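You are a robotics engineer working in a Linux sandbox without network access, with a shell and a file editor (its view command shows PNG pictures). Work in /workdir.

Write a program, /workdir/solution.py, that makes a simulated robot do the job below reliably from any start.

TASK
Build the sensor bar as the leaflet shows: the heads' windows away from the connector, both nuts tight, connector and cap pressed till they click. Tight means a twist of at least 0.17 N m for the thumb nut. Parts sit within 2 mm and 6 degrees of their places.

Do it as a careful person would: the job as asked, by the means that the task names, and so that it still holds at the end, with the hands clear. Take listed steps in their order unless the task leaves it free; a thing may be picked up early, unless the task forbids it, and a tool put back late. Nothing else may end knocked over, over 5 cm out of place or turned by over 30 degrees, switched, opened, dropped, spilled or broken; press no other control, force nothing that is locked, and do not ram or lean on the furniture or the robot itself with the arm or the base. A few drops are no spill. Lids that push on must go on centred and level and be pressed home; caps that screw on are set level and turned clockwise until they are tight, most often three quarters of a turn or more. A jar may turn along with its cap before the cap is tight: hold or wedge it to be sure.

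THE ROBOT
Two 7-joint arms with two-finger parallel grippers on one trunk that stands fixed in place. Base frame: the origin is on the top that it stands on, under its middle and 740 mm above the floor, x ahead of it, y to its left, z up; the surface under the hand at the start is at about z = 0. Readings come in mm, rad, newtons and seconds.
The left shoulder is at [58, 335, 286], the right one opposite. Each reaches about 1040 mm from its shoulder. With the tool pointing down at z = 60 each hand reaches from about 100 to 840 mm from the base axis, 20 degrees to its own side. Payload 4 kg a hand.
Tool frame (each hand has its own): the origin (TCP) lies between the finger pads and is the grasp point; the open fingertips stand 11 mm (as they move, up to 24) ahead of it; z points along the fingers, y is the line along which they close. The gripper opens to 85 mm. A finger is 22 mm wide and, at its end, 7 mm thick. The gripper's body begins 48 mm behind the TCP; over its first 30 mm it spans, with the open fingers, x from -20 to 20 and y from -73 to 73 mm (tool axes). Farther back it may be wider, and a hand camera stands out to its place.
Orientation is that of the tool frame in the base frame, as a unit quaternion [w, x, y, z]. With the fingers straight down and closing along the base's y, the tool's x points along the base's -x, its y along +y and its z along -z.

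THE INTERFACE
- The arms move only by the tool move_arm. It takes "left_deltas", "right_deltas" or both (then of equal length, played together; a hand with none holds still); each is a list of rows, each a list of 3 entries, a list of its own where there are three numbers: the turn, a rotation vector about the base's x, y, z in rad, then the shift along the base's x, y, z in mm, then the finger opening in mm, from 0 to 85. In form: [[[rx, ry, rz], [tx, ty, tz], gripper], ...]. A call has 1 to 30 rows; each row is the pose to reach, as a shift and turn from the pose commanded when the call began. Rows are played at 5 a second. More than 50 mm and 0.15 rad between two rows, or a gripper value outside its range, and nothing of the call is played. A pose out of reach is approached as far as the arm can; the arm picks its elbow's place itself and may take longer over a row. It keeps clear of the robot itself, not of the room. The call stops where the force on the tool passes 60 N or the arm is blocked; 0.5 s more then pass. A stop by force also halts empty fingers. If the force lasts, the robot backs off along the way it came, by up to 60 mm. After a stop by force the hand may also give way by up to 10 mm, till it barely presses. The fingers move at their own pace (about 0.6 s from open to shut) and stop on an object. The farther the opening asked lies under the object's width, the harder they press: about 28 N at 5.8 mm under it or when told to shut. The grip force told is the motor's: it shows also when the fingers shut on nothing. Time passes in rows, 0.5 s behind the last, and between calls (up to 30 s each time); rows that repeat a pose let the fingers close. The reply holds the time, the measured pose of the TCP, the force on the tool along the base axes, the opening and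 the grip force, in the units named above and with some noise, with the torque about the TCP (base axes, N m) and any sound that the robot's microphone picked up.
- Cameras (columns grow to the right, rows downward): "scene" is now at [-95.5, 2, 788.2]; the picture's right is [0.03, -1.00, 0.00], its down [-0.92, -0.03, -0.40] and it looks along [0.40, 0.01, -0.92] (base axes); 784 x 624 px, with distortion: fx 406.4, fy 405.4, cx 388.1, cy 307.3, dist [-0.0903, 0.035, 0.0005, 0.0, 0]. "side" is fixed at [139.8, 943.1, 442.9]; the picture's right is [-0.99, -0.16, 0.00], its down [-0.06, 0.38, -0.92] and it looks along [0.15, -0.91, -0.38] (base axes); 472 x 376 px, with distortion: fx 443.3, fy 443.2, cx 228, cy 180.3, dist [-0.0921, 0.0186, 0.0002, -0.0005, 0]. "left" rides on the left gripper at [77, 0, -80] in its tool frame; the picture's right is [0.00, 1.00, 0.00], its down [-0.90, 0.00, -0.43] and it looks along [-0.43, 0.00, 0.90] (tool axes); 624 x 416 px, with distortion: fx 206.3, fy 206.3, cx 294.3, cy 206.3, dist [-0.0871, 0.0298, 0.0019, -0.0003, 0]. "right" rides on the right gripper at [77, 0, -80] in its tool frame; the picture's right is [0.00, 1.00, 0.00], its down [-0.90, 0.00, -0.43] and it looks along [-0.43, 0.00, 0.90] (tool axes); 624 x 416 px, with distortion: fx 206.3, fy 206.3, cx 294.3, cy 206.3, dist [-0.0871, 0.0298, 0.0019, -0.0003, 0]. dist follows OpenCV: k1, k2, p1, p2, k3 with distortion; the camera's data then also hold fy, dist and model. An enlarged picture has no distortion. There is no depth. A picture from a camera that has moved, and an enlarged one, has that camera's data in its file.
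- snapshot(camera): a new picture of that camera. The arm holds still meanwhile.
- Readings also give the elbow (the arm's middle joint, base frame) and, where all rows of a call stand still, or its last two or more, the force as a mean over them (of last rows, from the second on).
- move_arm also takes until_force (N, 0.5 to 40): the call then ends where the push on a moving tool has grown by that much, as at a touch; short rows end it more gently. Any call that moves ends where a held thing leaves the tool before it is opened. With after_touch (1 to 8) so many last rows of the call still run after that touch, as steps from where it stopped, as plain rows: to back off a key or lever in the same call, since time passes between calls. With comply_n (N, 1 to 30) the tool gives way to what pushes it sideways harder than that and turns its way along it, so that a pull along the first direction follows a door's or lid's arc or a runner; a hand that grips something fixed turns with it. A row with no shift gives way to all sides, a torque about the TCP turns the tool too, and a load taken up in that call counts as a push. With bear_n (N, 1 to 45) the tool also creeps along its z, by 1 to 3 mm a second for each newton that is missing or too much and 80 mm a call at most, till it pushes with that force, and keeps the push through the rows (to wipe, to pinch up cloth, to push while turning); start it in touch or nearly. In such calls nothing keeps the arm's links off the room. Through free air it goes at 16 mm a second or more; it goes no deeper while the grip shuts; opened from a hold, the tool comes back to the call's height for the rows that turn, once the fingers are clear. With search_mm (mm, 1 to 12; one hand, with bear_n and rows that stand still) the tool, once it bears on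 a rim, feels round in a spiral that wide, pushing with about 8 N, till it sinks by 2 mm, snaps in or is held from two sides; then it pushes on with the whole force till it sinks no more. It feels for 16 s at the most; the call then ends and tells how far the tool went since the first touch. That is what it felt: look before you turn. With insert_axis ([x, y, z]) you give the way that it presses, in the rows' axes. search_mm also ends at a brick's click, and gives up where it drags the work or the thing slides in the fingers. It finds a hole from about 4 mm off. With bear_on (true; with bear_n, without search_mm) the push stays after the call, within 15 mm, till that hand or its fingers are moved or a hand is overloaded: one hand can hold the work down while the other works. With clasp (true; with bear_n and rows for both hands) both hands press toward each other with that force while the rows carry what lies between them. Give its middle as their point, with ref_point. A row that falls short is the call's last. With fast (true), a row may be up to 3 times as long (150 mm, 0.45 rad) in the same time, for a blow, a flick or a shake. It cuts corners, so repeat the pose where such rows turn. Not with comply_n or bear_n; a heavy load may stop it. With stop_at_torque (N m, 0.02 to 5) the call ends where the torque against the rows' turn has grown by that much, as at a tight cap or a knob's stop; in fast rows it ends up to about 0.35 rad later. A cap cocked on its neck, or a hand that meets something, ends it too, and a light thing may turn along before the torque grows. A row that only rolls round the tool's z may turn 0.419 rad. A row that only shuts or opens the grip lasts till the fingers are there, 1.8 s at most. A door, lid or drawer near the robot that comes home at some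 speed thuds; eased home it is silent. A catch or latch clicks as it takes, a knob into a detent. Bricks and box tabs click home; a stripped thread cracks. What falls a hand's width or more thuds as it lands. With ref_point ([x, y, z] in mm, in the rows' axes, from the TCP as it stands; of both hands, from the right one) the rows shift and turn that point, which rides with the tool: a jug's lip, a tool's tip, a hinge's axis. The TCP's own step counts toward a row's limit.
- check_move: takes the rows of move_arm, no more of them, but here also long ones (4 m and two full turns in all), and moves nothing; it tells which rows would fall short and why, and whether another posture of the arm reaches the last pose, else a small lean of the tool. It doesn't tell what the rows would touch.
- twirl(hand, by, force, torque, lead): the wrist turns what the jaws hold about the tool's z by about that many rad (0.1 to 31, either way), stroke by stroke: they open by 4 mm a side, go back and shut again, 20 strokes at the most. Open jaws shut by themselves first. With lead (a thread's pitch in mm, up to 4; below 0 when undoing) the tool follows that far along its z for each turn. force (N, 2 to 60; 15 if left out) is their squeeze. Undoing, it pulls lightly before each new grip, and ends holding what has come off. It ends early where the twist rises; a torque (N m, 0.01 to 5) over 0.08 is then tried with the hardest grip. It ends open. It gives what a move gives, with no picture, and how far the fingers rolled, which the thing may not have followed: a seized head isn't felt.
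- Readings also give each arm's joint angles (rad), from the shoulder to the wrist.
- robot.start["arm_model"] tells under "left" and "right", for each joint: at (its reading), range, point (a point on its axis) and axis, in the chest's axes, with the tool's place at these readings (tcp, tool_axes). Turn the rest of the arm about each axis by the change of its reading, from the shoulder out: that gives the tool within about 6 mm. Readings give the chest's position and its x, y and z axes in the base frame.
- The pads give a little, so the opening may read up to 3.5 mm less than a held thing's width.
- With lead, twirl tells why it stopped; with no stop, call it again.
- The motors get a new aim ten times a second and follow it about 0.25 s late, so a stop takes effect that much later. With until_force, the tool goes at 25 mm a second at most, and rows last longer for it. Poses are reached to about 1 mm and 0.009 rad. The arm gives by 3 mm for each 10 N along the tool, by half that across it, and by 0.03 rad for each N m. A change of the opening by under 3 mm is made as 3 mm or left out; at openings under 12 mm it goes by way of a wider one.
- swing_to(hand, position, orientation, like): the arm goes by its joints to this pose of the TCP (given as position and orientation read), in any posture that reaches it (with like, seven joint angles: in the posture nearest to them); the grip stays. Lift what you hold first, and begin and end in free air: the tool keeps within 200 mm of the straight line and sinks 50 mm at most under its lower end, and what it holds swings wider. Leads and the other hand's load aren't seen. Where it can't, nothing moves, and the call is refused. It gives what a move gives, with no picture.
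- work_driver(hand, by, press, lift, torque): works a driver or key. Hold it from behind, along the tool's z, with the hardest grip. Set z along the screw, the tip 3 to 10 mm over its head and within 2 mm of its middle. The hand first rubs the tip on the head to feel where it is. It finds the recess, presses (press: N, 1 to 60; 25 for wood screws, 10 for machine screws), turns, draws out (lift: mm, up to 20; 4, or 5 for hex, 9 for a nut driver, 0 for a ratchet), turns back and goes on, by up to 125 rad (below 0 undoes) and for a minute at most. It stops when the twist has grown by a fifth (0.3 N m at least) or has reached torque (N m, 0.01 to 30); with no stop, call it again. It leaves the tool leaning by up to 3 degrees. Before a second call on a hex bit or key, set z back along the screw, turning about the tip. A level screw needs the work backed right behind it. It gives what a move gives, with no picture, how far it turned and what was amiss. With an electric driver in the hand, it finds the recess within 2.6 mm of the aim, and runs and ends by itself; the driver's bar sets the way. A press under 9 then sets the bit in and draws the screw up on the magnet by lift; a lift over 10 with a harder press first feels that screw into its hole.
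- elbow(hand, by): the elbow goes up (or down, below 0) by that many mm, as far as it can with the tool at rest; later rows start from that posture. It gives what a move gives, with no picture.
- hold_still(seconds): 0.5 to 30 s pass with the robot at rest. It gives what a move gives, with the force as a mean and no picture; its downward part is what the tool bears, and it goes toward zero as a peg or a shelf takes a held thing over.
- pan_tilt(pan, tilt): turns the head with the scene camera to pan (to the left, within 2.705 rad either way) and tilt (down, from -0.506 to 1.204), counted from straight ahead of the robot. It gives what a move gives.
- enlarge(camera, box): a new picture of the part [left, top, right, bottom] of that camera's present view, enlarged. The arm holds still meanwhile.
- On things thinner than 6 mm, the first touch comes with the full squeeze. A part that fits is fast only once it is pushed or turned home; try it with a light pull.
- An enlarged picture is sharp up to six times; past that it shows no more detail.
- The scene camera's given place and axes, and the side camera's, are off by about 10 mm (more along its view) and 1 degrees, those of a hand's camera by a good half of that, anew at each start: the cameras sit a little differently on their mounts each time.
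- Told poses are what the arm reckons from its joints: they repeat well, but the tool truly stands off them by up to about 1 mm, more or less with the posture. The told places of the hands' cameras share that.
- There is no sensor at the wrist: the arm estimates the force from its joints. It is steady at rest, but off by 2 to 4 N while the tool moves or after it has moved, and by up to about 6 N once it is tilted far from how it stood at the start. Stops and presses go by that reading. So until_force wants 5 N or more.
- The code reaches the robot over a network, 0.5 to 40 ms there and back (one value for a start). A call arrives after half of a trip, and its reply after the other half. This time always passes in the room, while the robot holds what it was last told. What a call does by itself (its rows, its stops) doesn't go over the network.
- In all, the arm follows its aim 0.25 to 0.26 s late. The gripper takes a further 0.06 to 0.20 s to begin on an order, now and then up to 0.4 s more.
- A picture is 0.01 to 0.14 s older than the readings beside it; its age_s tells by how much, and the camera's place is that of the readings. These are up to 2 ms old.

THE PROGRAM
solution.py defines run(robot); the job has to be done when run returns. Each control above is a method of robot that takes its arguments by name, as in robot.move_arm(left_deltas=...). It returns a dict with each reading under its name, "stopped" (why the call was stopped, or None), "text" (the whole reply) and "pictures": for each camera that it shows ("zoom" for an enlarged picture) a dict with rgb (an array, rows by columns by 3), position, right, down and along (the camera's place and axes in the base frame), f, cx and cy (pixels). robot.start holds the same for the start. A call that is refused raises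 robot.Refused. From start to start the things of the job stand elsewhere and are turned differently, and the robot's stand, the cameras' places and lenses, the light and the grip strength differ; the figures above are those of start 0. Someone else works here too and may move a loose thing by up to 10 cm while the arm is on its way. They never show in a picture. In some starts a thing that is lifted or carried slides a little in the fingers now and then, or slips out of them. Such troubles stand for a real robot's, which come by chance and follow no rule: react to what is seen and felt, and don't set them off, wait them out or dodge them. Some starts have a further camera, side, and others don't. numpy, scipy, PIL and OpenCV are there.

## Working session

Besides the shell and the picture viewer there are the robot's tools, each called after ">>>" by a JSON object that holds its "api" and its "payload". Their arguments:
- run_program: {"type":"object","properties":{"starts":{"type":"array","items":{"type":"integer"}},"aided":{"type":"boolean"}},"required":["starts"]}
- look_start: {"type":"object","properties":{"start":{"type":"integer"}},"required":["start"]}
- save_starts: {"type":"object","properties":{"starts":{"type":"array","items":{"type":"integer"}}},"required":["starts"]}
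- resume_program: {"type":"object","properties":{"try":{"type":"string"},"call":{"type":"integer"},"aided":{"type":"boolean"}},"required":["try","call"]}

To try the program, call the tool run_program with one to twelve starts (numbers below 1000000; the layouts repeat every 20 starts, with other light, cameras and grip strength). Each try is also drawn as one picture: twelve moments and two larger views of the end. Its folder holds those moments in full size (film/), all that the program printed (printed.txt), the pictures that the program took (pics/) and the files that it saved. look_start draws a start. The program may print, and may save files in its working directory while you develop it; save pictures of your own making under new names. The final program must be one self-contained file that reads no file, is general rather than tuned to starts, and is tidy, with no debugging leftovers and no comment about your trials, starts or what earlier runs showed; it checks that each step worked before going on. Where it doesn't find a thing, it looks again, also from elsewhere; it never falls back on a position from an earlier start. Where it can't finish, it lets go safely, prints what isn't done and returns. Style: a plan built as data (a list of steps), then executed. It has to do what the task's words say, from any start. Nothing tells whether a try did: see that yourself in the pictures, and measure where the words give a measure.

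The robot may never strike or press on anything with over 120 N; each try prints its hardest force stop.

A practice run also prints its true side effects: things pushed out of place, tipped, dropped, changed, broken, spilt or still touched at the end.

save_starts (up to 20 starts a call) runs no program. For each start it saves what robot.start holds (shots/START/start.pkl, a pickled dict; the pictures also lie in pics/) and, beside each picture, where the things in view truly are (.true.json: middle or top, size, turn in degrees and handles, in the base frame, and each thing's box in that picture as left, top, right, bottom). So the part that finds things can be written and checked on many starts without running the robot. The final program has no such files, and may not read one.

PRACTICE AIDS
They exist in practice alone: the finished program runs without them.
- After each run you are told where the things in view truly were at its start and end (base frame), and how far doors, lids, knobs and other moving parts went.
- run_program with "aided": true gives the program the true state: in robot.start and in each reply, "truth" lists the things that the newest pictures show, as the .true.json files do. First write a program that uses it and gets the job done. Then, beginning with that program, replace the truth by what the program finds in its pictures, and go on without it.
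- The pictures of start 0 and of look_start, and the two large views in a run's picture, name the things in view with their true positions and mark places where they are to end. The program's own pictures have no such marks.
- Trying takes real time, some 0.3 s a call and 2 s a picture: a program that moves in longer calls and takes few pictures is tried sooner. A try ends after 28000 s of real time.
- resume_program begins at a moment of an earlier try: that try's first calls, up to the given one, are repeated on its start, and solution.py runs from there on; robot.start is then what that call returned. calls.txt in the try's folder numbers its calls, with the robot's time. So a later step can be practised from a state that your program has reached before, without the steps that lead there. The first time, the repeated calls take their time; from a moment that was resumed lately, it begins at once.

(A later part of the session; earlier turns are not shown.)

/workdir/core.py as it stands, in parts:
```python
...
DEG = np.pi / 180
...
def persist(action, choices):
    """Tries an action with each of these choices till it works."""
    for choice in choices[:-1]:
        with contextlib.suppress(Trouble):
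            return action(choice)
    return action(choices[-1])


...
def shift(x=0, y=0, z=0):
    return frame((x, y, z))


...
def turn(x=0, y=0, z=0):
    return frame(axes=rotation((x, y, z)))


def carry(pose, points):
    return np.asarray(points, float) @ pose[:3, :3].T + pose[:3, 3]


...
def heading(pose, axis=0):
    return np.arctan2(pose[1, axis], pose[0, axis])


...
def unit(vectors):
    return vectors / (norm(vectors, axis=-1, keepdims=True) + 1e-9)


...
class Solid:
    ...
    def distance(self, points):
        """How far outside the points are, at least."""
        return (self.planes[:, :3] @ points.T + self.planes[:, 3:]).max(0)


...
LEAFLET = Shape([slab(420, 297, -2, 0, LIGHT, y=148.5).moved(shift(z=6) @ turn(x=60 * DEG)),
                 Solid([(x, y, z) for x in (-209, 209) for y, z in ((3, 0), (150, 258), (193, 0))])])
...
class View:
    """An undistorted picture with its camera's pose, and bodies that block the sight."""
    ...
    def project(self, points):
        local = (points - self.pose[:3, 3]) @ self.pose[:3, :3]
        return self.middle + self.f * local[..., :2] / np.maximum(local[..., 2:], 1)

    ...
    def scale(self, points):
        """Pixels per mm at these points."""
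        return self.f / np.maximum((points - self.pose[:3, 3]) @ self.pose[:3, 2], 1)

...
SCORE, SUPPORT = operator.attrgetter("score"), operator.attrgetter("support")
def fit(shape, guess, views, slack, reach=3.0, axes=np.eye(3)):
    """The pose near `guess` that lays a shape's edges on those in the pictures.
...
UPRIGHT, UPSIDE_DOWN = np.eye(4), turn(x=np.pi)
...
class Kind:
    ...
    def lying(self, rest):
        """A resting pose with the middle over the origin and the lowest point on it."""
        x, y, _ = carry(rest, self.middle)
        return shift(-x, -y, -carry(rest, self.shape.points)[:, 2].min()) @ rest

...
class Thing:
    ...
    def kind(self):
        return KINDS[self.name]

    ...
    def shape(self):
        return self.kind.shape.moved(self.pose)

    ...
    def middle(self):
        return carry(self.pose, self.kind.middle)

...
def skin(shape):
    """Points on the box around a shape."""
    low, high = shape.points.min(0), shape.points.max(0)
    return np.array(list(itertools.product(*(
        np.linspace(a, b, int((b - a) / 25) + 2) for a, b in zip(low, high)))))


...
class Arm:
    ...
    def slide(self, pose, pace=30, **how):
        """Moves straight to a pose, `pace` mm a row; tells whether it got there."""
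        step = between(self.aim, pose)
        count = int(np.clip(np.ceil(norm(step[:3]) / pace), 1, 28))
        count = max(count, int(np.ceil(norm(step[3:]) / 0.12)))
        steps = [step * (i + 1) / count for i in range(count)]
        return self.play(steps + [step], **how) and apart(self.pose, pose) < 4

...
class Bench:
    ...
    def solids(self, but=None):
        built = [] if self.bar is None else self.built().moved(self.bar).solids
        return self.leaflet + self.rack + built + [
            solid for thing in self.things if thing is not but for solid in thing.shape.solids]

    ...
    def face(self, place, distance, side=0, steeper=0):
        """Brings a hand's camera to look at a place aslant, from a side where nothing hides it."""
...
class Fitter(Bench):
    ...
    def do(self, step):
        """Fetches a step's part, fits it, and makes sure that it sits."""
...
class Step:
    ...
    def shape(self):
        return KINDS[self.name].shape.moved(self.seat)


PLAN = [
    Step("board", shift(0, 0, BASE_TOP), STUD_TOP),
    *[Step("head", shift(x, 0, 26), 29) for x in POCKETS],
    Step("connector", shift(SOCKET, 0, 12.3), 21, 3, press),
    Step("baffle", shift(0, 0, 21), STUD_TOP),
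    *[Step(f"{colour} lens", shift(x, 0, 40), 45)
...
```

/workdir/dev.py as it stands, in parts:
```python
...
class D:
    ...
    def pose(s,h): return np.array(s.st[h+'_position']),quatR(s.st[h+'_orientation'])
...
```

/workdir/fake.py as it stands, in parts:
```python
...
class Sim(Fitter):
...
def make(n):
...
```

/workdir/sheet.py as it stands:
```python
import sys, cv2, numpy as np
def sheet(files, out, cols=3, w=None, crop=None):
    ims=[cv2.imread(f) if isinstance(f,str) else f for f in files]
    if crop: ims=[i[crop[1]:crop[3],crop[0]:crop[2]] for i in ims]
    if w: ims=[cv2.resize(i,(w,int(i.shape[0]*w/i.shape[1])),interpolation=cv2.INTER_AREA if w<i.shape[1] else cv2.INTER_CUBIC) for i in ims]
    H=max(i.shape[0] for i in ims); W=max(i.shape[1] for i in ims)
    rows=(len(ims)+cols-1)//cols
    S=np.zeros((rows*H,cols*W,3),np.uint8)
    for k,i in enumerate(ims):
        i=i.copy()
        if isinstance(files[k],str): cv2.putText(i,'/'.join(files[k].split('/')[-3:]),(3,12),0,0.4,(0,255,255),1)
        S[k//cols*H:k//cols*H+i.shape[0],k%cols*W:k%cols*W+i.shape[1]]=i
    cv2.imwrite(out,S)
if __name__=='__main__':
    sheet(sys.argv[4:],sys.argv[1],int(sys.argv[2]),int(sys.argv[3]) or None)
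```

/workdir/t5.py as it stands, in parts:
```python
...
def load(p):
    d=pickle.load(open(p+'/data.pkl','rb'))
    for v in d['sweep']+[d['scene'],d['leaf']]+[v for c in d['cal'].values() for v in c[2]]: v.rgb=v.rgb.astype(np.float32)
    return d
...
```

View /workdir/runs/046_start615/film.png

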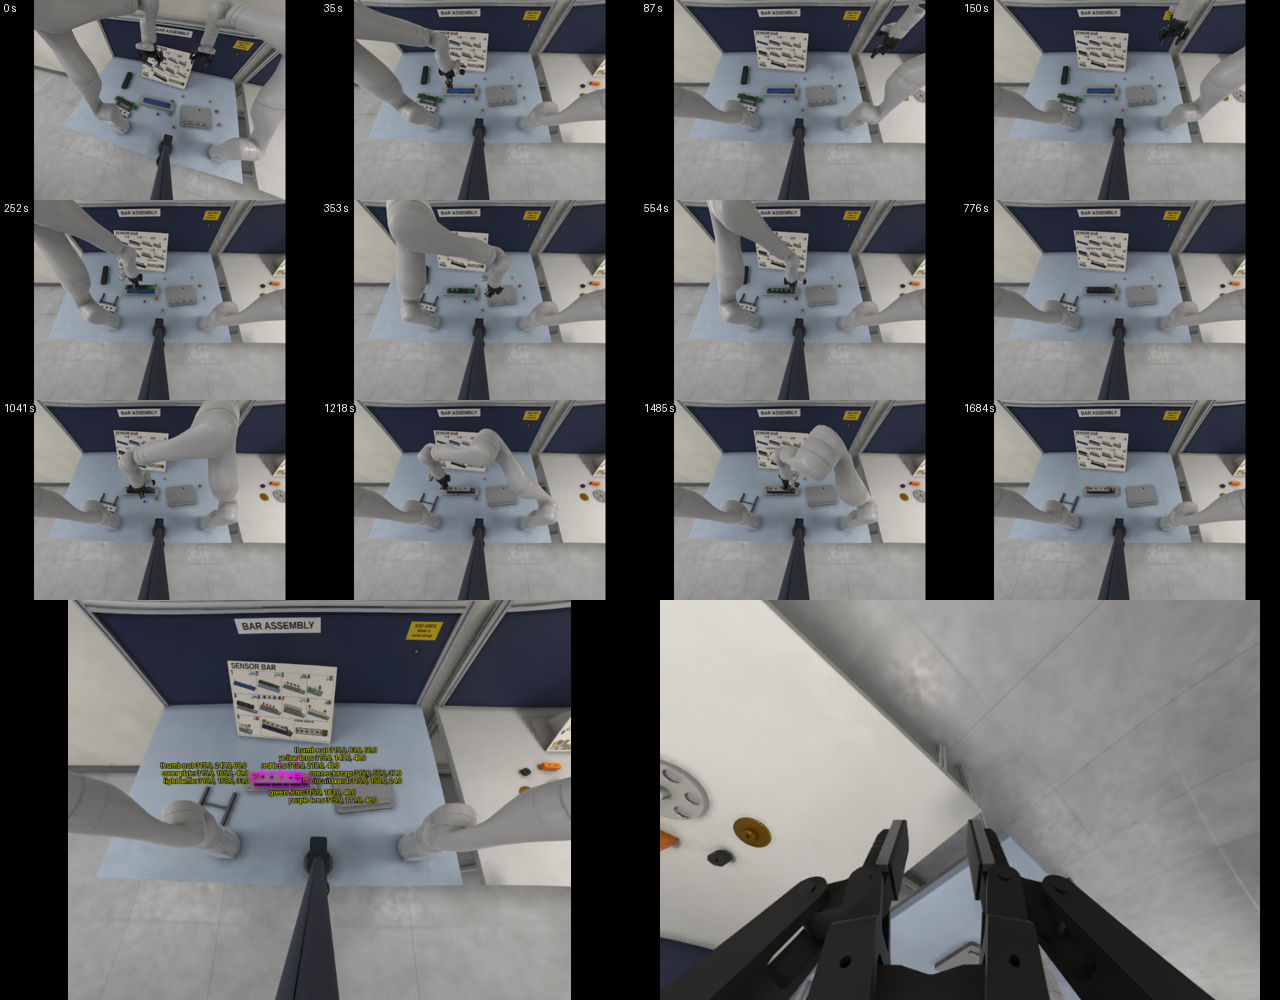

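```bash
cd /workdir; ls runs/046_start615 runs/046_start615/film; head -5 runs/046_start615/calls.txt | cut -c1-200; cat runs/*/printed.txt | grep -h "slipped out" | wc -l; for d in runs/*; do grep -q "^drop" $d/printed.txt || grep -h "slipped out" $d/printed.txt | sed "s|^|${d#runs/} |"; done | awk '{print $1,$5,$6}' | tr '\n' ';'; du -sh runs; df -h /workdir | tail -1
```

```text
runs/046_start615:
calls.txt
film
film.png
pics
printed.txt
solution.py

runs/046_start615/film:
00_0s.png
01_35s.png
02_87s.png
03_150s.png
04_252s.png
05_353s.png
06_554s.png
07_776s.png
08_1041s.png
09_1218s.png
10_1485s.png
11_1684s.png
1 4.1 s swing_to
2 8.1 s swing_to
3 10.1 s swing_to
4 13.7 s swing_to
5 17.2 s swing_to
59
013_start0 slipped out;029_start108 nut: the;030_start208 head: the;033_start303 connector: the;033_start309 head: the;033_start309 nut: the;033_start309 nut: the;035_start324 cover: the;035_start328 yellow lens:;035_start337 yellow lens:;035_start337 nut: the;044_start523 cap: the;044_start529 head: the;046_start608 head: the;046_start608 connector: the;046_start610 nut: the;046_start613 nut: the;046_start616 connector: the;046_start616 purple lens:;8.1G	runs
/dev/vda        252G  9.8G   72G  13% /
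```

```bash
cd /workdir; cut -c1-160 runs/046_start615/calls.txt | awk 'NF>4' | head -30; echo; cut -c1-160 runs/046_start613/calls.txt | awk 'NF>4' | head; ls runs/046_start615/pics | wc -l; ls runs/046_start615/pics | tail -4; cat harness.py | head -80
```

```text
480
799_zoom.json
799_zoom.png
800_zoom.json
800_zoom.png
"""dev only: logging, checkpoints"""
import sys,os,time,pickle,traceback
import core
from dbg import *
LOG=None; T0=time.time(); N=[0]; ROB=None
def log(*a):
    print('%4.0fs c%d'%(time.time()-T0,N[0]),*a,file=LOG,flush=True)
class Rob:
    def __init__(s,r,start=None): s.r=r; s.start=start or r.start; s.Refused=r.Refused; s.truth=None
    def __getattr__(s,n):
        f=getattr(s.r,n)
        def call(**k):
            N[0]+=1
            try: r=f(**k)
            except s.Refused as e: N[0]-=1; log('   refused',n,e); raise
            if 'truth' in r and r['truth']: s.truth=r['truth']
            if n in('move_arm','swing_to','twirl','hold_still'):
                side=k.get('hand') or ('left' if 'left_deltas' in k else 'right')
                how={a:b for a,b in k.items() if 'deltas' not in a and a not in('hand','position','orientation','like')}
                t=r['text']; extra=[l for l in t.split('\n') if not l.startswith(('left','right','chest','head','clock'))]
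                if n=='twirl': log('twirl',k['torque'],r[side+'_position'],[l for l in t.split('\n') if l.startswith(('fingers','strokes','stopped'))])
                if 'heard' in t: log('HEARD',[l for l in t.split('\n') if 'heard' in l])
                log('     ',n,side,how or '',np.array(r[side+'_position']),'F',np.array(r[side+'_force']),'op',r[side+'_opening'],'t',r['clock'],r['stopped'] or '',' | '.join(extra)[:600] if 0 else '')
            return r
        return call
K=[0]
def wrap(cls,name,show=None):
    f=getattr(cls,name)
    def g(self,*a,**k):
        try: r=f(self,*a,**k)
        except Trouble as e: log('!!',name,e); raise
        if show: log(name,show(self,r,*a))
        return r
    setattr(cls,name,g)
_fit=core.fit; LAST=[]
def fit2(shape,guess,views,*a,**k):
    r=_fit(shape,guess,views,*a,**k); caller=sys._getframe(1).f_code.co_name
    if caller=='<genexpr>': caller=sys._getframe(2).f_code.co_name
    if caller in('evidence','refine','measure_load','measure_bar','sits'):
        d=between(guess,r.pose); K[0]+=1
        log('   fit',K[0],caller,'score %.2f sup %.2f'%(r.score,r.support),d[:3],d[3:]/DEG)
        if K[0]<600 and caller!='evidence': cv2.imwrite('fit_%03d_%s.jpg'%(K[0],caller),np.hstack([cv2.resize(draw(v,shape,r.pose,n=500 if len(shape.solids)>3 else 150),(624,414)) for v in views]))
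    return r
core.fit=fit2
wrap(Bench,'update',lambda s,r,t,v,*a:f'{t.name} {r:.2f} {pp(t.pose)}')
wrap(Bench,'search',lambda s,r,n,*a:f'{n} '+'; '.join(pp(t.pose) for t in r))
wrap(Bench,'calibrate',lambda s,r,arm,*a:f'{arm.side} {arm.mount_error[:3,3]} {pp(s.bar)}')
wrap(Fitter,'take',lambda s,r,t,arm,g:f'{t.name} {arm.side} {pp(g.tool)} w {g.width:.1f} op {g.opening:.1f} cost {g.cost:.1f}')
wrap(Fitter,'measure_load',lambda s,r,arm,v:pp(DOWN@arm.load.pose))
wrap(Fitter,'put_in',lambda s,r,arm,st:f'{st.name} over goal {between(r,arm.pose)[:3]}')
for n in('set_aside','locate','line_up'): wrap(Fitter,n)
def save(b,tag):
    r=b.robot; b.robot=None
    for a in b.arms: a.robot=None
    pickle.dump((b,r.start,N[0]),open(f'state_{tag}.pkl','wb')); b.robot=r
    for a in b.arms: a.robot=r
    log('== saved',tag)
def begin(robot,state=None):
    global LOG
    LOG=open('log.txt','w')
    if not state: return Fitter(Rob(robot))
    b,st,N[0]=pickle.load(open(state,'rb')); b.robot=Rob(robot,st); oldrack(b)
    for a in b.arms:
        a.robot=b.robot
        for k,v in dict(clicked=False,taken=None,lean=0).items(): a.__dict__.setdefault(k,v)
    b.__dict__.setdefault("failures",[]); b.__dict__.setdefault("lost",{})
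    b.done=[min((p for p in PLAN if p.name==d.name),key=lambda p:apart(p.seat,d.seat)) for d in b.done]
    return b

class Stop(Exception): pass
def main(robot,state,last):
    b=begin(robot,state)
    do=Fitter.do
    def do2(s,step):
        i=PLAN.index(step)
        if i>last: raise Stop
        log('STEP',i,step.name)
        try: do(s,step)
        except Trouble as e: log('TROUBLE',step.name,e); raise
        save(s,i+1)
```

```bash
cd /workdir; cat > strip.py <<'E'
import sys,glob,json,cv2,numpy as np
from sheet import sheet
run,t0,t1=sys.argv[1],float(sys.argv[2]),float(sys.argv[3])
d=glob.glob(f'runs/{run}*')[0]
calls=[l.split() for l in open(d+'/calls.txt')]
fs=sorted(glob.glob(d+'/pics/*_zoom.png'),key=lambda f:int(f.split('/')[-1].split('_')[0]))
en=[c for c in calls if c[3]=='enlarge']; en=en[len(en)-len(fs):]
ims=[]
for c,f in zip(en,fs):
    if t0<=float(c[1])<=t1:
        im=cv2.imread(f); im=cv2.resize(im,(250,167),interpolation=cv2.INTER_AREA); j=json.load(open(f[:-3]+'json'))
        cv2.putText(im,f'c{c[0]} {float(c[1]):.0f}s '+' '.join('%d'%v for v in j['position']),(3,12),0,0.42,(0,255,255),1); ims.append(im)
sheet(ims,'v/s.png',7); print(len(ims))
E
python3 strip.py 046_start615 830 1120
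```

```text
56
```

View /workdir/v/s.png

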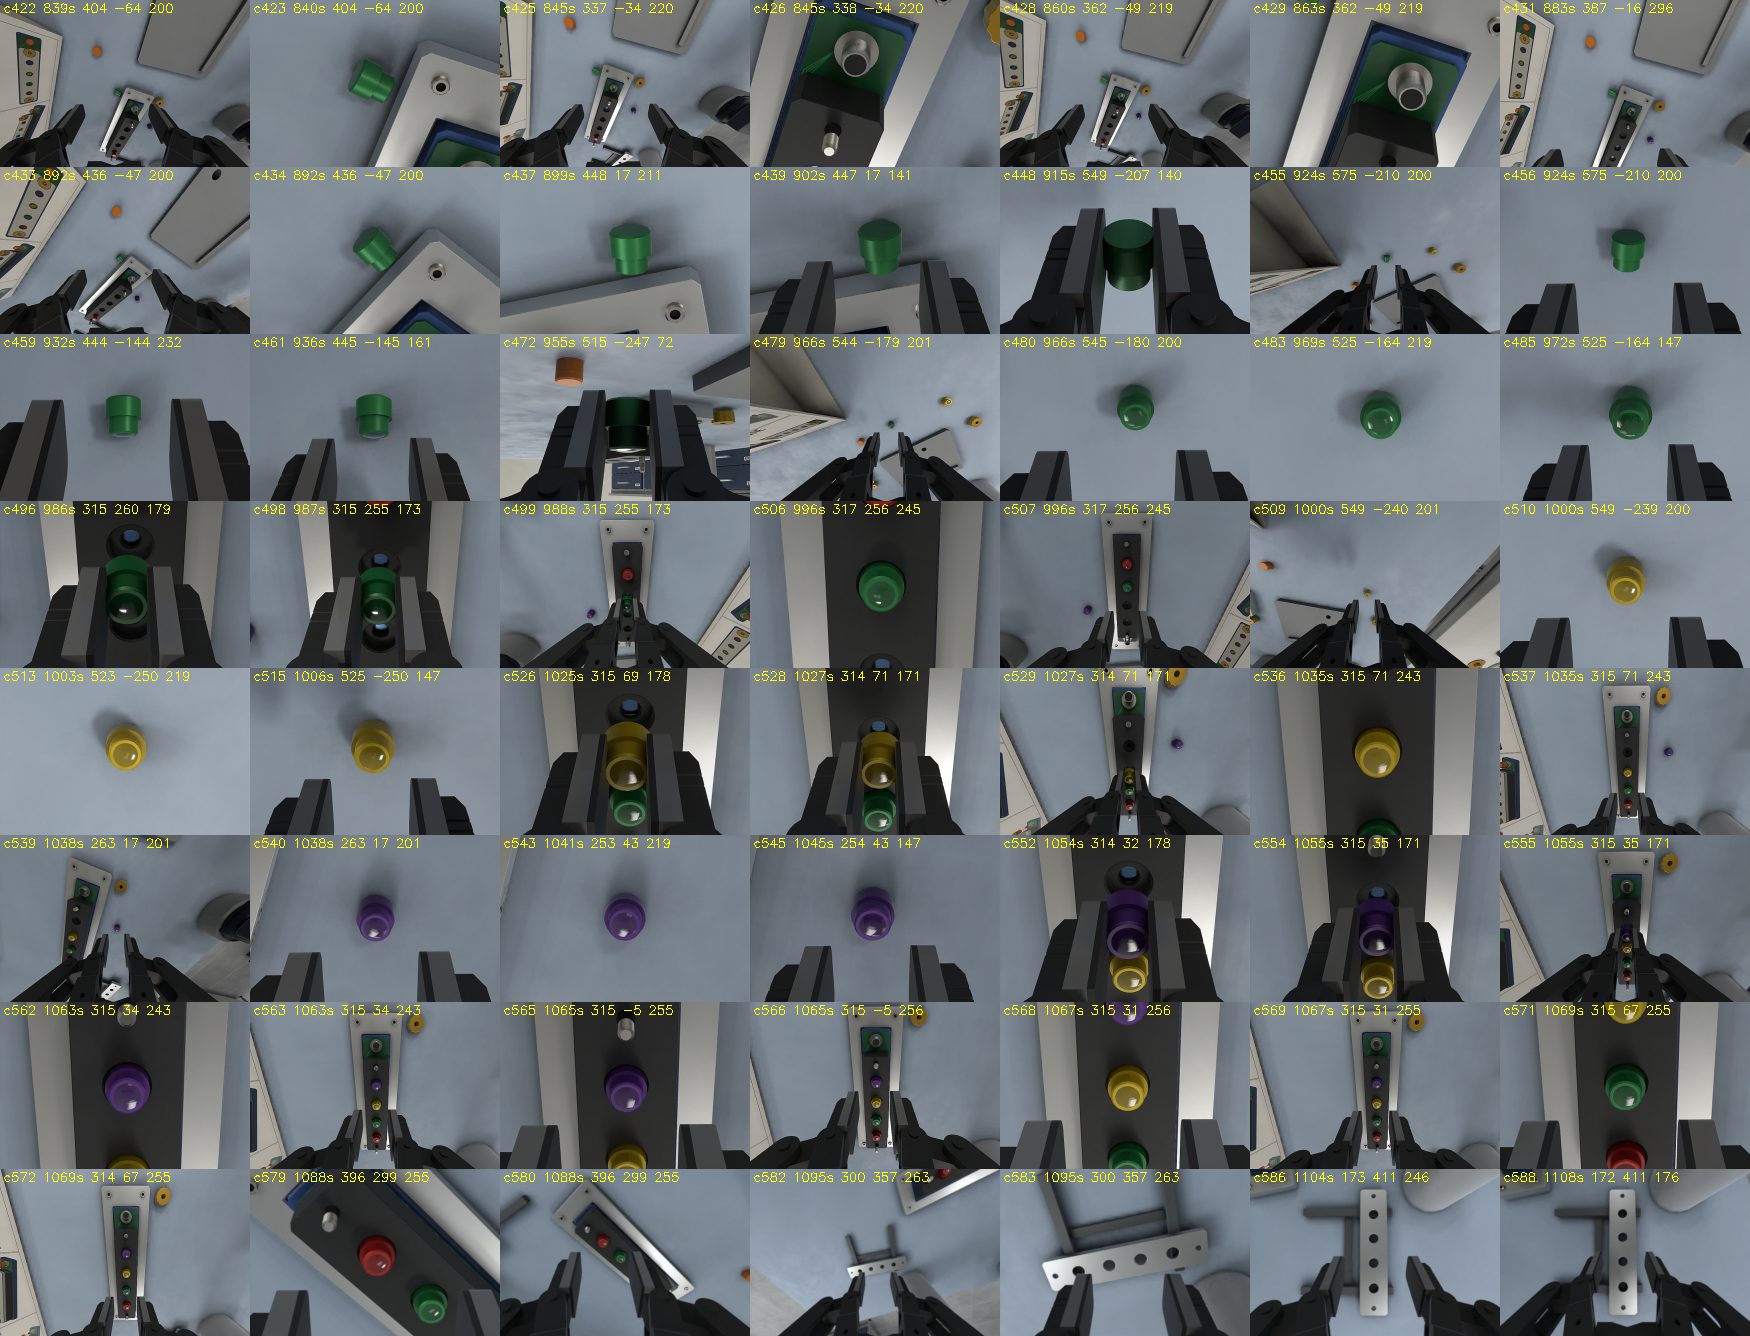

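```bash
cd /workdir; python3 strip.py 046_start615 795 866; awk '$2>800 && $2<846' runs/046_start615/calls.txt | awk '{printf "%s %s %s; ",$1,$2,$4}'; python3 - <<'E'
import glob,cv2
from sheet import sheet
d='runs/046_start615'
calls=[l.split() for l in open(d+'/calls.txt')]
fs=sorted(glob.glob(d+'/pics/*_zoom.png'),key=lambda f:int(f.split('/')[-1].split('_')[0]))
en=[c for c in calls if c[3]=='enlarge']; en=en[len(en)-len(fs):]
sheet([f for c,f in zip(en,fs) if 815<float(c[1])<842][-6:],'v/s.png',3,500)
E
```

```text
9
418 808.1 swing_to; 419 808.1 enlarge; 420 808.5 enlarge; 421 839.2 swing_to; 422 839.3 enlarge; 423 839.6 enlarge; 424 844.8 swing_to; 425 844.8 enlarge; 426 845.2 enlarge; 
```

View /workdir/v/s.png

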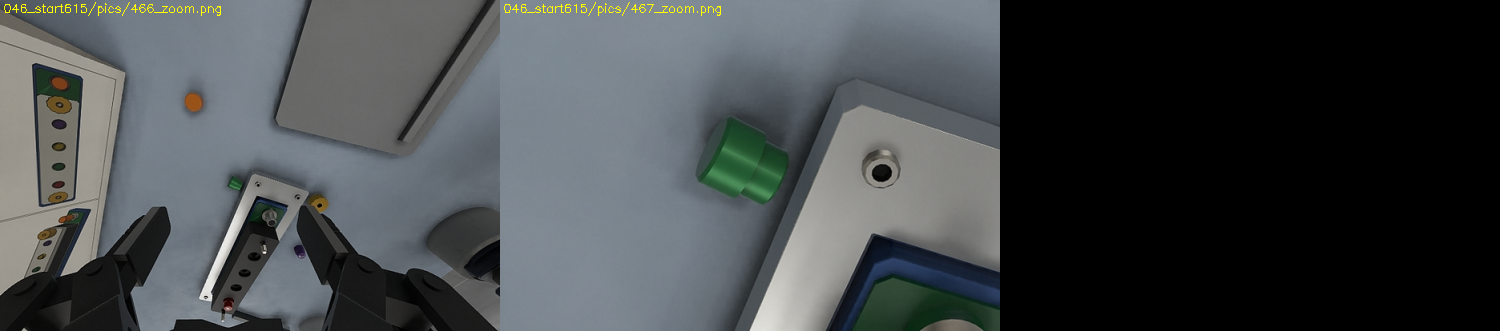

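```bash
cd /workdir; awk '$2>735 && $2<810' runs/046_start615/calls.txt | awk '{printf "%s %s %s; ",$1,$2,$4}'; python3 - <<'E'
import glob,cv2
from sheet import sheet
d='runs/046_start615'
calls=[l.split() for l in open(d+'/calls.txt')]
fs=sorted(glob.glob(d+'/pics/*_zoom.png'),key=lambda f:int(f.split('/')[-1].split('_')[0]))
en=[c for c in calls if c[3]=='enlarge']; en=en[len(en)-len(fs):]
L=[(c[0],f) for c,f in zip(en,fs) if 735<float(c[1])<810][-10:]; print([c for c,f in L])
sheet([f for c,f in L],'v/s.png',5,340)
E
```

```text
393 737.0 swing_to; 394 737.0 enlarge; 395 739.5 enlarge; 396 765.4 swing_to; 397 765.4 enlarge; 398 767.8 swing_to; 399 767.8 enlarge; 400 770.5 swing_to; 401 770.5 enlarge; 402 772.8 swing_to; 403 772.8 enlarge; 404 776.2 swing_to; 405 779.0 swing_to; 406 781.6 swing_to; 407 784.3 swing_to; 408 786.9 swing_to; 409 786.9 enlarge; 410 789.1 swing_to; 411 789.1 enlarge; 412 791.6 swing_to; 413 791.6 enlarge; 414 794.0 swing_to; 415 794.0 enlarge; 416 798.8 swing_to; 417 798.9 enlarge; 418 808.1 swing_to; 419 808.1 enlarge; 420 808.5 enlarge; ['399', '401', '403', '409', '411', '413', '415', '417', '419', '420']
```

View /workdir/v/s.png

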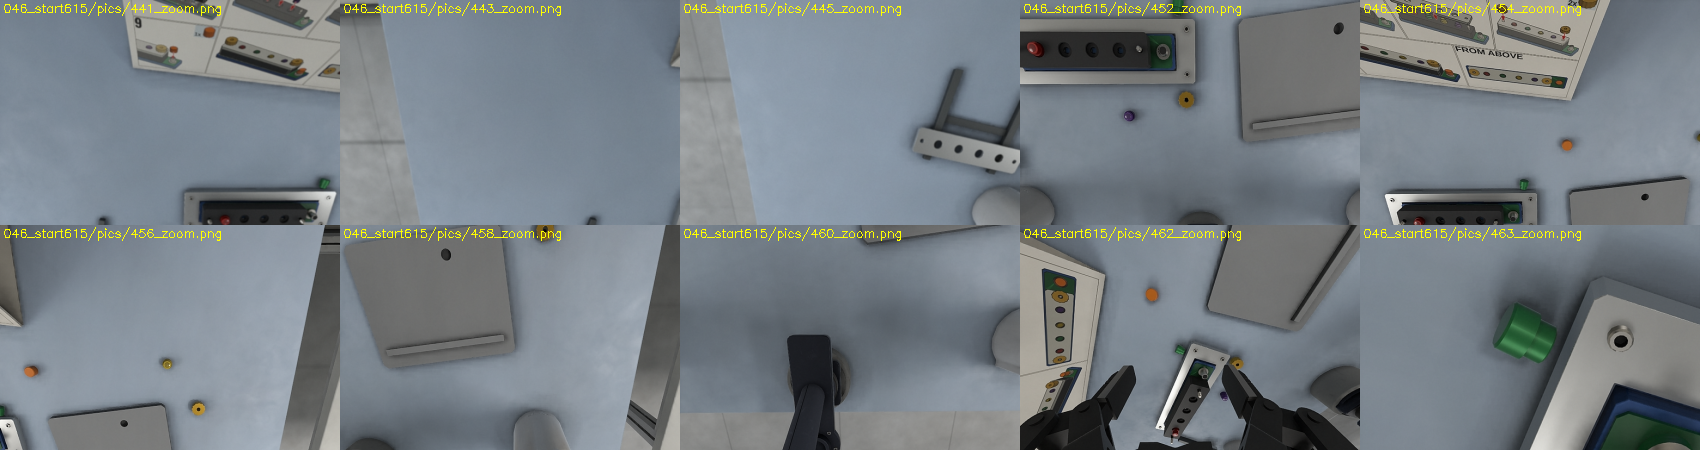

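```bash
cd /workdir; awk '$2>660 && $2<740' runs/046_start615/calls.txt | awk '{printf "%s %s %s; ",$1,$2,substr($4,1,4)}'; python3 - <<'E'
import glob,cv2
from sheet import sheet
d='runs/046_start615'
calls=[l.split() for l in open(d+'/calls.txt')]
fs=sorted(glob.glob(d+'/pics/*_zoom.png'),key=lambda f:int(f.split('/')[-1].split('_')[0]))
en=[c for c in calls if c[3]=='enlarge']; en=en[len(en)-len(fs):]
L=[(c[0],f) for c,f in zip(en,fs) if 660<float(c[1])<740][-12:]; print([c for c,f in L])
sheet([f for c,f in L],'v/s.png',4,400)
E
```

```text
371 660.1 enla; 372 660.3 enla; 373 668.5 move; 374 683.0 swin; 375 683.0 enla; 376 686.6 move; 377 686.6 enla; 378 688.2 move; 379 689.9 move; 380 691.0 move; 381 695.5 move; 382 697.2 swin; 383 697.2 enla; 384 697.6 enla; 385 705.1 swin; 386 705.1 enla; 387 712.4 enla; 388 719.6 swin; 389 719.6 enla; 390 729.9 swin; 391 730.0 enla; 392 730.3 enla; 393 737.0 swin; 394 737.0 enla; 395 739.5 enla; ['372', '375', '377', '383', '384', '386', '387', '389', '391', '392', '394', '395']
```

View /workdir/v/s.png

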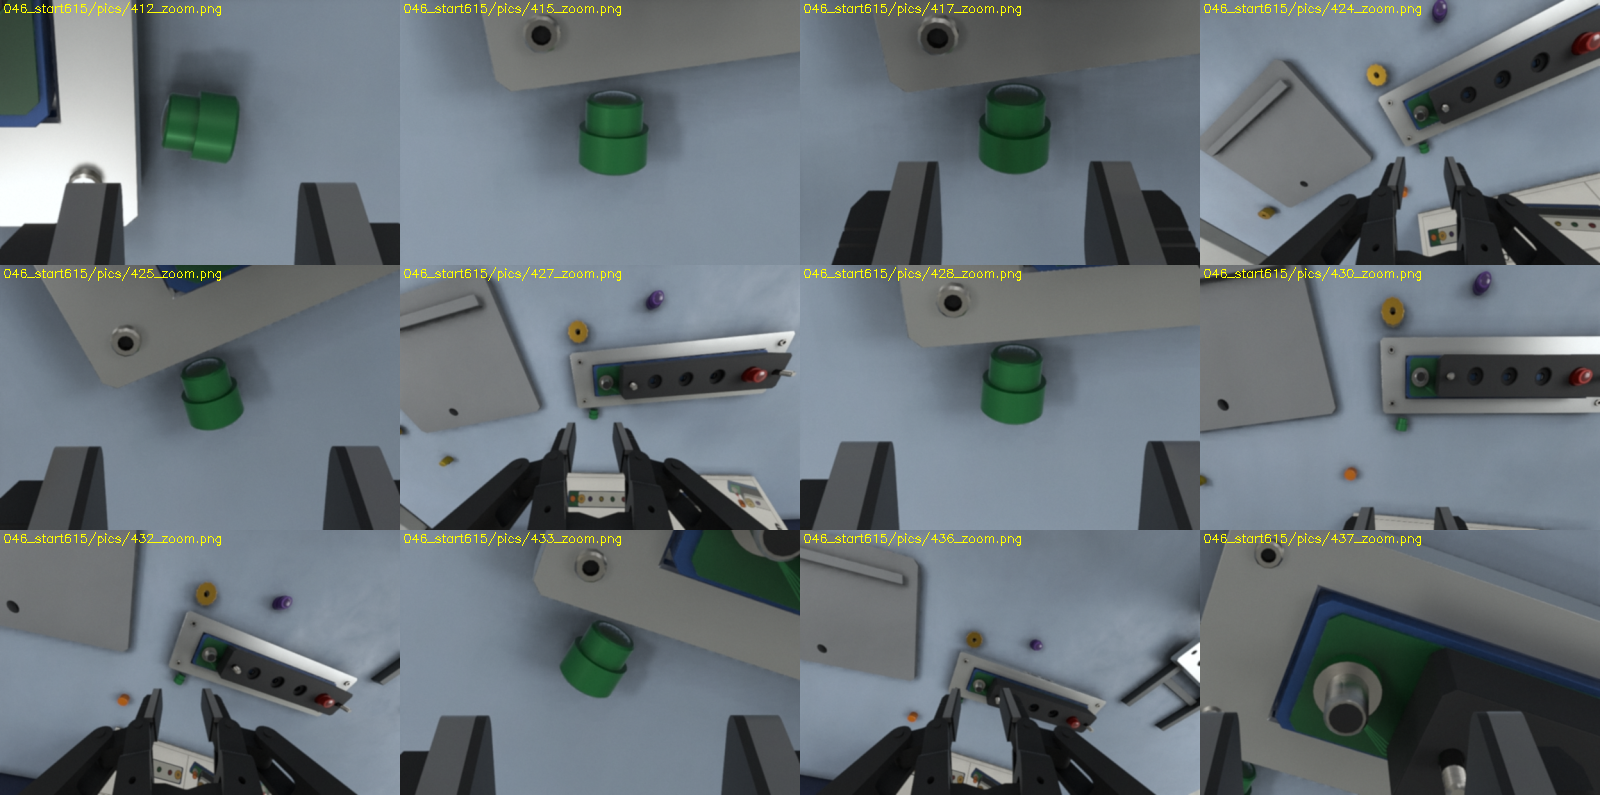

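```bash
cd /workdir; export OMP_NUM_THREADS=1; cat > t60.py <<'E'
import glob,json,cv2,numpy as np
from core import *
from sheet import sheet
ims=[]
for d in sorted(glob.glob('runs/04[46]_*'),key=lambda d:int(d[-3:])%20):
    fs=sorted(glob.glob(d+'/pics/*_zoom.png'),key=lambda f:int(f.split('/')[-1].split('_')[0]))
    def V(f):
        j=json.load(open(f[:-3]+'json')); j['rgb']=cv2.imread(f)[...,::-1].copy(); return View(j,np.eye(4))
    v=V(fs[0])
    L=max((fit(LEAFLET, shift(x, y) @ turn(z=-90 * DEG), [v],(60, 60, 5, 0.01, 0.01, 0.2), 60) for x in (470, 540) for y in range(-400, 401, 50)), key=SCORE)
    P=L.pose@shift(z=6)@turn(x=60*DEG)
    a,b=np.meshgrid(np.arange(-40,210,0.6),np.arange(100,0,-0.6)); pts=carry(P,np.stack([a,b,0*a],-1))
    best=None
    for f in fs[1:]:
        j=json.load(open(f[:-3]+'json')); c=carry(P,(100,40,0)); R=np.stack([j[n] for n in('right','down','along')],1); l=(c-j['position'])@R
        if l[2]>0 and 60<j['cx']+j['f']*l[0]/l[2]<560 and 60<j['cy']+j['f']*l[1]/l[2]<350:
            q=j['f']/l[2]*abs(unit(c-j['position'])@P[:3,2])
            if not best or q>best[0]: best=q,f
    w=V(best[1]) if best and best[0]>v.scale(P[:3,3])*0.8 else v
    im=cv2.remap(w.plain,w.project(pts).astype(np.float32),None,cv2.INTER_CUBIC)[...,::-1].clip(0,255).astype(np.uint8).copy()
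    cv2.putText(im,d[-3:],(3,14),0,0.5,(0,0,255),2); ims.append(im)
sheet(ims,'v/s.png',4)
E
python3 t60.py
```

```text
(no output)
```

View /workdir/v/s.png

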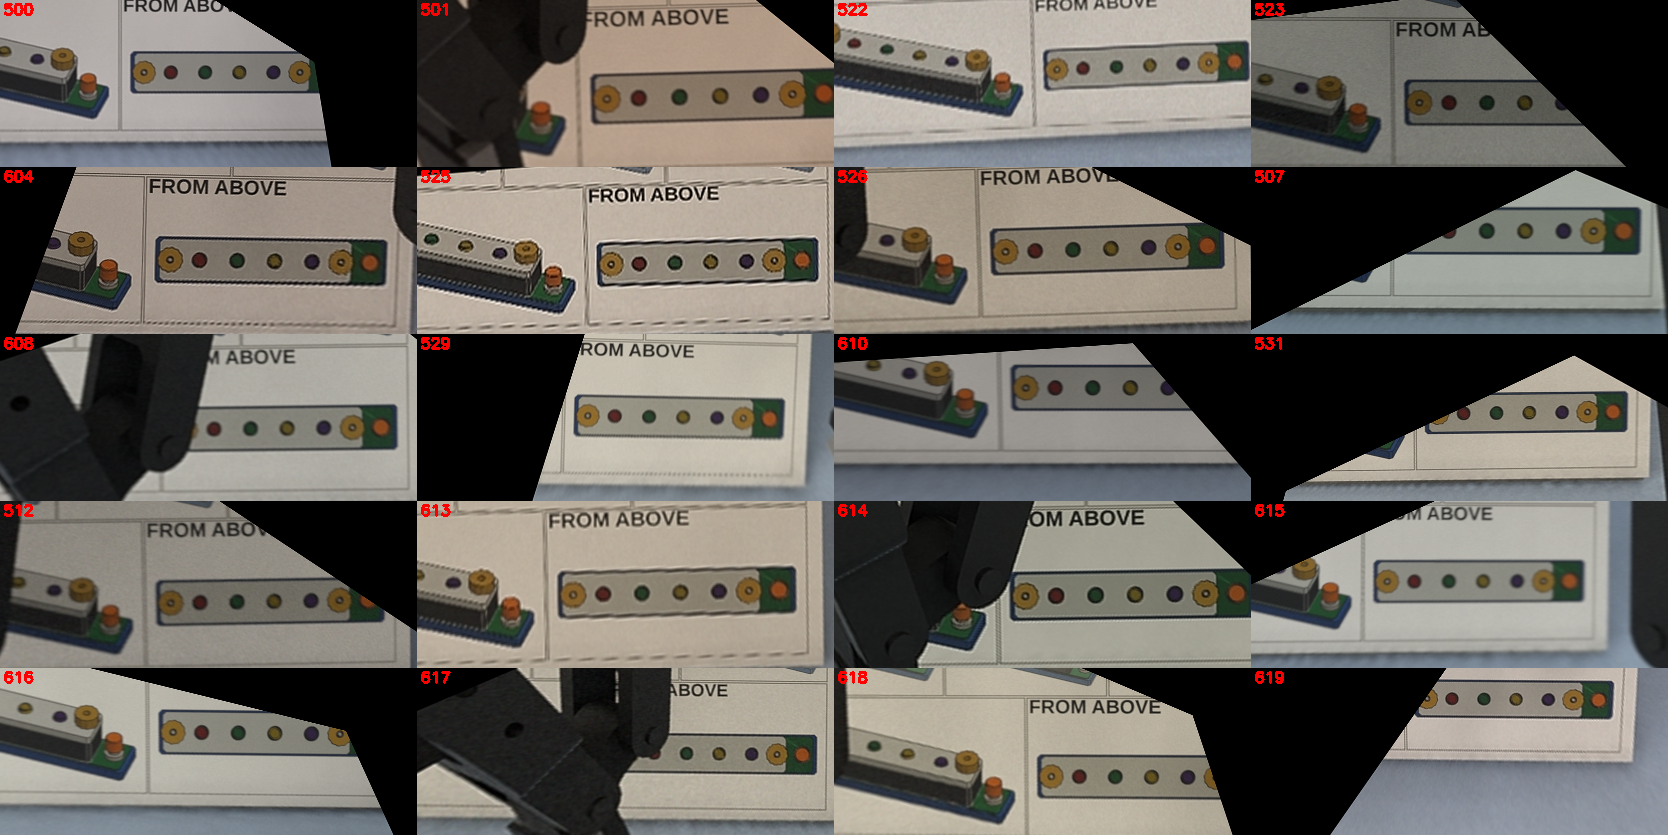

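```bash
cd /workdir; cat fake.py; cat data.py | head -40
```

```text
"""offline kinematic stand-in for planning tests"""
import core,sys,traceback
from data import *
cv2.setNumThreads(1)
class Fake:
    class Refused(Exception): pass
    def __init__(s,start):
        s.start=start; s.m={k:Arm(s,k) for k in('left','right')}; s.j={k:a.joints for k,a in s.m.items()}; s.op={k:85 for k in s.m}; s.w=0; s.n=0; s.trace=[]
        for k,a in s.m.items(): s.start[k+'_position']=list(a.chain(a.joints)[2][:3,3])
    def reply(s):
        r={'stopped':None,'text':'heard: snap'}; s.n+=1
        for k,a in s.m.items():
            P=a.chain(s.j[k])[2]; x,y,z,w=Rotation.from_matrix(P[:3,:3]).as_quat()
            r.update({k+'_position':P[:3,3],k+'_orientation':[w,x,y,z],k+'_joint angles':s.j[k],k+'_opening':s.op[k],k+'_grasp_force':0,k+'_force':[0,0,0]})
        return r
    def swing_to(s,hand,position,orientation,like): s.j[hand]=np.array(like); s.trace.append(position); return s.reply()
    def twirl(s,**k): return dict(s.reply(),stopped='rose to the torque')
    def move_arm(s,left_deltas=None,right_deltas=None,**k):
        side='left' if left_deltas else 'right'; a=s.m[side]; P=a.chain(s.j[side])[2]
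        for r,t,g in left_deltas or right_deltas:
            lim=a.limits; a.limits=lim+(-.08,.08); j=a.solve(nudge(P,np.r_[t,r]),s.j[side]); a.limits=lim
            if j is None: print('   fake: unreachable',side,P[:3,3],t); break
            s.j[side]=j; s.op[side]=g if g>0 else s.w
        return s.reply()
core.fit=lambda s,g,*a,**k: Fit(g,1,1)
class Dummy:
    def behind(s,x): return s
    def shows(s,p): return np.zeros(1)
Arm.look=lambda s,p: Dummy()
core.refine=lambda t,v,reach=4: Fit(t.pose,1,1)
class Sim(Fitter):
    def update(s,*a,**k): return 1.0
    def measure_load(s,a,v): pass
    def measure_bar(s,*a): return True
    def sits(s,*a): return True
    def take(s,t,a,g):
        s.robot.w=g.width; s.notes.append(f"{t.name[:4]}:{a.side[0]}{np.arccos(-g.tool[2,2])/DEG:.0f}"); super().take(t,a,g); s.robot.trace=[]
    def convey(s,a,g):
        s.robot.trace=[]; r=super().convey(a,g); z=max(p[2] for p in s.robot.trace)-28
        if z>85: s.notes.append('HIGH%d'%z)
        return r
def make(n):
    st=pickle.load(open(f'shots/{n}/start.pkl','rb')); b=Sim(Fake(st)); b.notes=[]
    d=pickle.load(open(RUNS[n]+'/data.pkl','rb')); b.bar=d['cal']['left'][1]
    for a in b.arms: a.bar=b.bar
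    T=truths(n); l=[t for t in T if t['name']=='leaflet']
    b.leaflet=LEAFLET.moved(shift(*l[0]['centre'][:2])@turn(z=l[0]['yaw']*DEG)@shift(y=-96.5) if l else flattened(d['leaflet'])).solids
    for k,kind in KINDS.items():
        if k=='tray':
            h=[t for t in T if t['name']=='sensor head'][0]; c=true_of(n,k)[0]; b.things.append(Thing(k,shift(*c[:2])@turn(z=h['yaw']*DEG))); continue
        for t in T:
            if t['name']==NAMES.get(k,k):
                rest=turn(y=np.pi/2) if t['tilt']>45 else UPRIGHT
                b.things.append(Thing(k,shift(*t['centre'][:2],kind.level)@turn(z=t['yaw']*DEG)@kind.lying(rest)))
                if k=='board': b.rack=RACK.moved(b.things[-1].pose@shift(10,-40,-12)).solids
    for a in b.arms: b.park(a)
    return b
if __name__=='__main__':
  for n in map(int,sys.argv[1:]):
    t=time.time(); b=make(n)
    for step in PLAN:
        try:
            try: b.do(step)
            except Trouble as e:
                b.notes.append(f'({e} {[f.name for f in traceback.extract_tb(e.__traceback__)][2:]})'); b.recover(True); b.do(step)
        except Trouble as e:
            b.notes.append(f'\n   !!{step.name}: {e} {[f.name for f in traceback.extract_tb(e.__traceback__)][2:]}\n')
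            for a in b.arms:
                a.load=None
                if a not in b.parked: a.slide(shift(z=80)@a.aim)
            b.things=[t for t in b.things if t is not next((t for t in b.things if t.name==step.name),None)]; b.done.append(step)
    print(n,'%.0fs'%(time.time()-t),b.robot.n,' '.join(x for x in b.notes),flush=True)
from t5 import *
RUNS={s:glob.glob(f'/workdir/runs/01[01]_start{s+40}')[0] for s in range(20)}
def truths(s):
    T={}
    for f in glob.glob(f'/workdir/shots/{s%20}/pics/*.true.json'):
        for t in json.load(open(f))['things']: T[(t['name'],tuple(t['centre']))]=t
    return list(T.values())
def bgr(v): return np.ascontiguousarray(np.clip(v.rgb[...,::-1],0,255)).astype(np.uint8)
def balanced(s):
    d=load(RUNS[s])
    for side in ('left','right'):
        g=MAT/np.median([np.median(v.rgb.reshape(-1,3),0) for v in d['cal'][side][2]],0)
        for v in d['sweep']:
            if v.side==side: v.plain=np.float32(v.rgb*g); gr=v.plain.mean(2,keepdims=True); v.rgb=gr+(v.plain-gr)*170/(gr+20)
    vs=[v for v in d['sweep'] if v.cell[0]>300]
    l=d['leaflet']; f=fit(LEAFLET,shift(*l[:2,3])@turn(z=heading(l)),vs,(20,20,1,.005,.005,.1),reach=40); d['leaflet']=f.pose; d['lscore']=f.score
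    for v in d['sweep']: v.blinds+=LEAFLET.moved(f.pose).solids
    return d
NAMES={'board':'circuit board','cover':'cover plate','baffle':'light baffle','head':'sensor head','connector':'round connector','nut':'thumb nut','cap':'connector cap'}
def true_of(s,k):
    T=truths(s)
    if k=='tray':
        hs=[t for t in T if t['name']=='sensor head']; c=np.mean([t['centre'] for t in hs],0); return [carry(shift(*c)@turn(z=hs[0]['yaw']*DEG),(0,60,-14))]
    return [np.array(t['centre'],float) for t in T if t['name']==NAMES.get(k,k)]
```

```bash
cd /workdir; export OMP_NUM_THREADS=1 OPENBLAS_NUM_THREADS=1; cat > t61.py <<'E'
from fake import *
rows=[];big=[]
for n in range(20):
    b=make(n); y0=b.bar[1,3]
    for t in b.things:
        if not t.kind.long and t.name!='head':
            gap=min(s.distance(t.shape.points).min() for s in b.solids(t))
            rows.append((n,t.name,*t.middle[:2],t.middle[1]-y0,gap,t.upright))
        elif t.name!='head': big.append((t.name,t.middle[0],t.middle[1]-y0,heading(t.pose)/DEG,y0))
A=np.array([r[2:] for r in rows],float)
print('x,y,dy,gap,upright'); print(np.percentile(A,[0,2,10,50,90,98,100],axis=0).round(0))
print([r[:2] for r in rows if not r[-1] and r[1]!='connector'], sum(not r[-1] for r in rows if r[1]=='connector'))
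for k in('baffle','board','cover','tray'):
    B=np.array([r[1:] for r in big if r[0]==k]); print(k,B.min(0).round(),B.max(0).round())
print(sorted(set(np.round(B[:,3]))))
E
python3 t61.py
```

```text
x,y,dy,gap,upright
[[  89. -726. -522.   -1.    0.]
 [ 157. -542. -501.    2.    0.]
 [ 169. -472. -490.   15.    0.]
 [ 366. -152. -202.   40.    1.]
 [ 466.   84.   -9.   74.    1.]
 [ 491.  199.   49.   96.    1.]
 [ 578.  275.   71.  126.    1.]]
[(15, 'green lens')] 20
baffle [ 161.  135. -174. -235.] [577. 381. 154. 266.]
board [ 203.  214. -120. -235.] [358. 329. -58. 266.]
cover [ 130.  207. -120. -235.] [284. 344. -58. 266.]
tray [ 222. -352. -103. -235.] [ 345. -278.  -66.  266.]
[np.float64(-235.0), np.float64(-134.0), np.float64(-35.0), np.float64(-34.0), np.float64(15.0), np.float64(65.0), np.float64(66.0), np.float64(114.0), np.float64(165.0), np.float64(166.0), np.float64(167.0), np.float64(265.0), np.float64(266.0)]
```

```bash
cd /workdir; export OMP_NUM_THREADS=1 OPENBLAS_NUM_THREADS=1; cat > fake2.py <<'E'
from fake import *
def gap(b,t):
    mine=t.shape; S=b.solids(t); P=skin(t.kind.shape); P=carry(t.pose,P)
    g=min(s.distance(P).min() for s in S)
    feet=min(norm(P[:,:2]-f,axis=1).min()-r for f,r in(((60,330),55),((60,-330),55),((20,0),55)))
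    return min(g,feet,min(m.distance(s.points).min() for s in S if len(s.points)<200 for m in mine.solids))
def shuffled(seed):
    R=np.random.default_rng(seed); b=make(seed%20); y0=b.bar[1,3]
    small=[t for t in b.things if not t.kind.long and t.name!='head']
    for t in small: b.things.remove(t)
    for t in small:
        rest=turn(y=np.pi/2) if t.name=='connector' or R.random()<0.03 else UPRIGHT
        while 1:
            t.pose=shift(R.uniform(155,495),y0+R.uniform(-520,70))@turn(z=R.uniform(-3.14,3.14))@t.kind.lying(rest)
            if gap(b,t)>12 and t.middle[1]>-740: break
        b.things.append(t)
    b.moved=[]
    for i in R.choice(len(b.things),3,replace=False):
        t=b.things[i]
        if t.name in('tray','head','board','cover'): continue
        P=t.pose
        for _ in range(50):
            a=R.uniform(0,6.28); t.pose=shift(*(R.uniform(40,100)*np.array([np.cos(a),np.sin(a)])))@P
            if gap(b,t)>3 and t.middle[0]>85: break
        else: t.pose=P
    return b
def go(b):
    ok=True
    for step in PLAN:
        for k in range(4):
            try: b.do(step); break
            except Trouble as e:
                t=next((t for t in b.things if t.name==step.name),None)
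                b.notes.append(f'({step.name}: {e} {t.middle.round() if t else ""})')
                try: persist(b.recover,(True,True,False))
                except Trouble as e: b.notes.append(f'(recover: {e})')
        else:
            ok=False; b.notes.append('!!FAIL')
            for a in b.arms:
                a.load=None
                if a not in b.parked: a.slide(shift(z=80)@a.aim)
            b.things=[t for t in b.things if t is not next((t for t in b.things if t.name==step.name),None)]; b.done.append(step)
    return ok
Sim.locate=lambda s,name: next(t for t in s.things if t.name==name) if s.face(next(t for t in s.things if t.name==name).middle,210) else None
Sim.look_over=lambda s,c: None
if __name__=='__main__':
  for n in range(int(sys.argv[1]),int(sys.argv[2])):
    t=time.time(); b=shuffled(n); ok=go(b)
    print(n,'OK' if ok else 'BAD','%.0fs'%(time.time()-t),b.robot.n,'bar %d'%b.bar[1,3],' '.join(x for x in b.notes if x[0] in '(!'),flush=True)
E
(timeout 550 python3 fake2.py 0 20 > /tmp/a 2>&1 & timeout 550 python3 fake2.py 20 40 > /tmp/b 2>&1; wait); cat /tmp/a /tmp/b | cut -c1-400
```

```text
0 OK 67s 431 bar 65 
1 OK 43s 411 bar 64 
2 OK 45s 380 bar 114 
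3 OK 39s 376 bar 65 
4 OK 274s 440 bar 265 
5 OK 26s 380 bar 14 
6 OK 46s 371 bar 64 
20 OK 61s 414 bar 65 
21 OK 35s 398 bar 64 
22 OK 26s 363 bar 114 
23 OK 45s 367 bar 65 
24 OK 24s 391 bar 265 
25 OK 58s 458 bar 14 
26 OK 36s 386 bar 64 
27 OK 115s 457 bar -234 
28 OK 37s 382 bar -34 
29 OK 41s 390 bar 164 
30 OK 43s 365 bar 64 
```

```bash
cd /workdir; export OMP_NUM_THREADS=1 OPENBLAS_NUM_THREADS=1; nohup sh -c 'for i in $(seq 7 19) $(seq 40 70); do timeout 900 python3 fake2.py $i $((i+1)) || echo $i TIMEOUT; done' > /tmp/fa 2>&1 & nohup sh -c 'for i in $(seq 31 39) $(seq 71 105); do timeout 900 python3 fake2.py $i $((i+1)) || echo $i TIMEOUT; done' > /tmp/fb 2>&1 & sleep 1; cmp core.py solution.py
```

```text
(no output)
```

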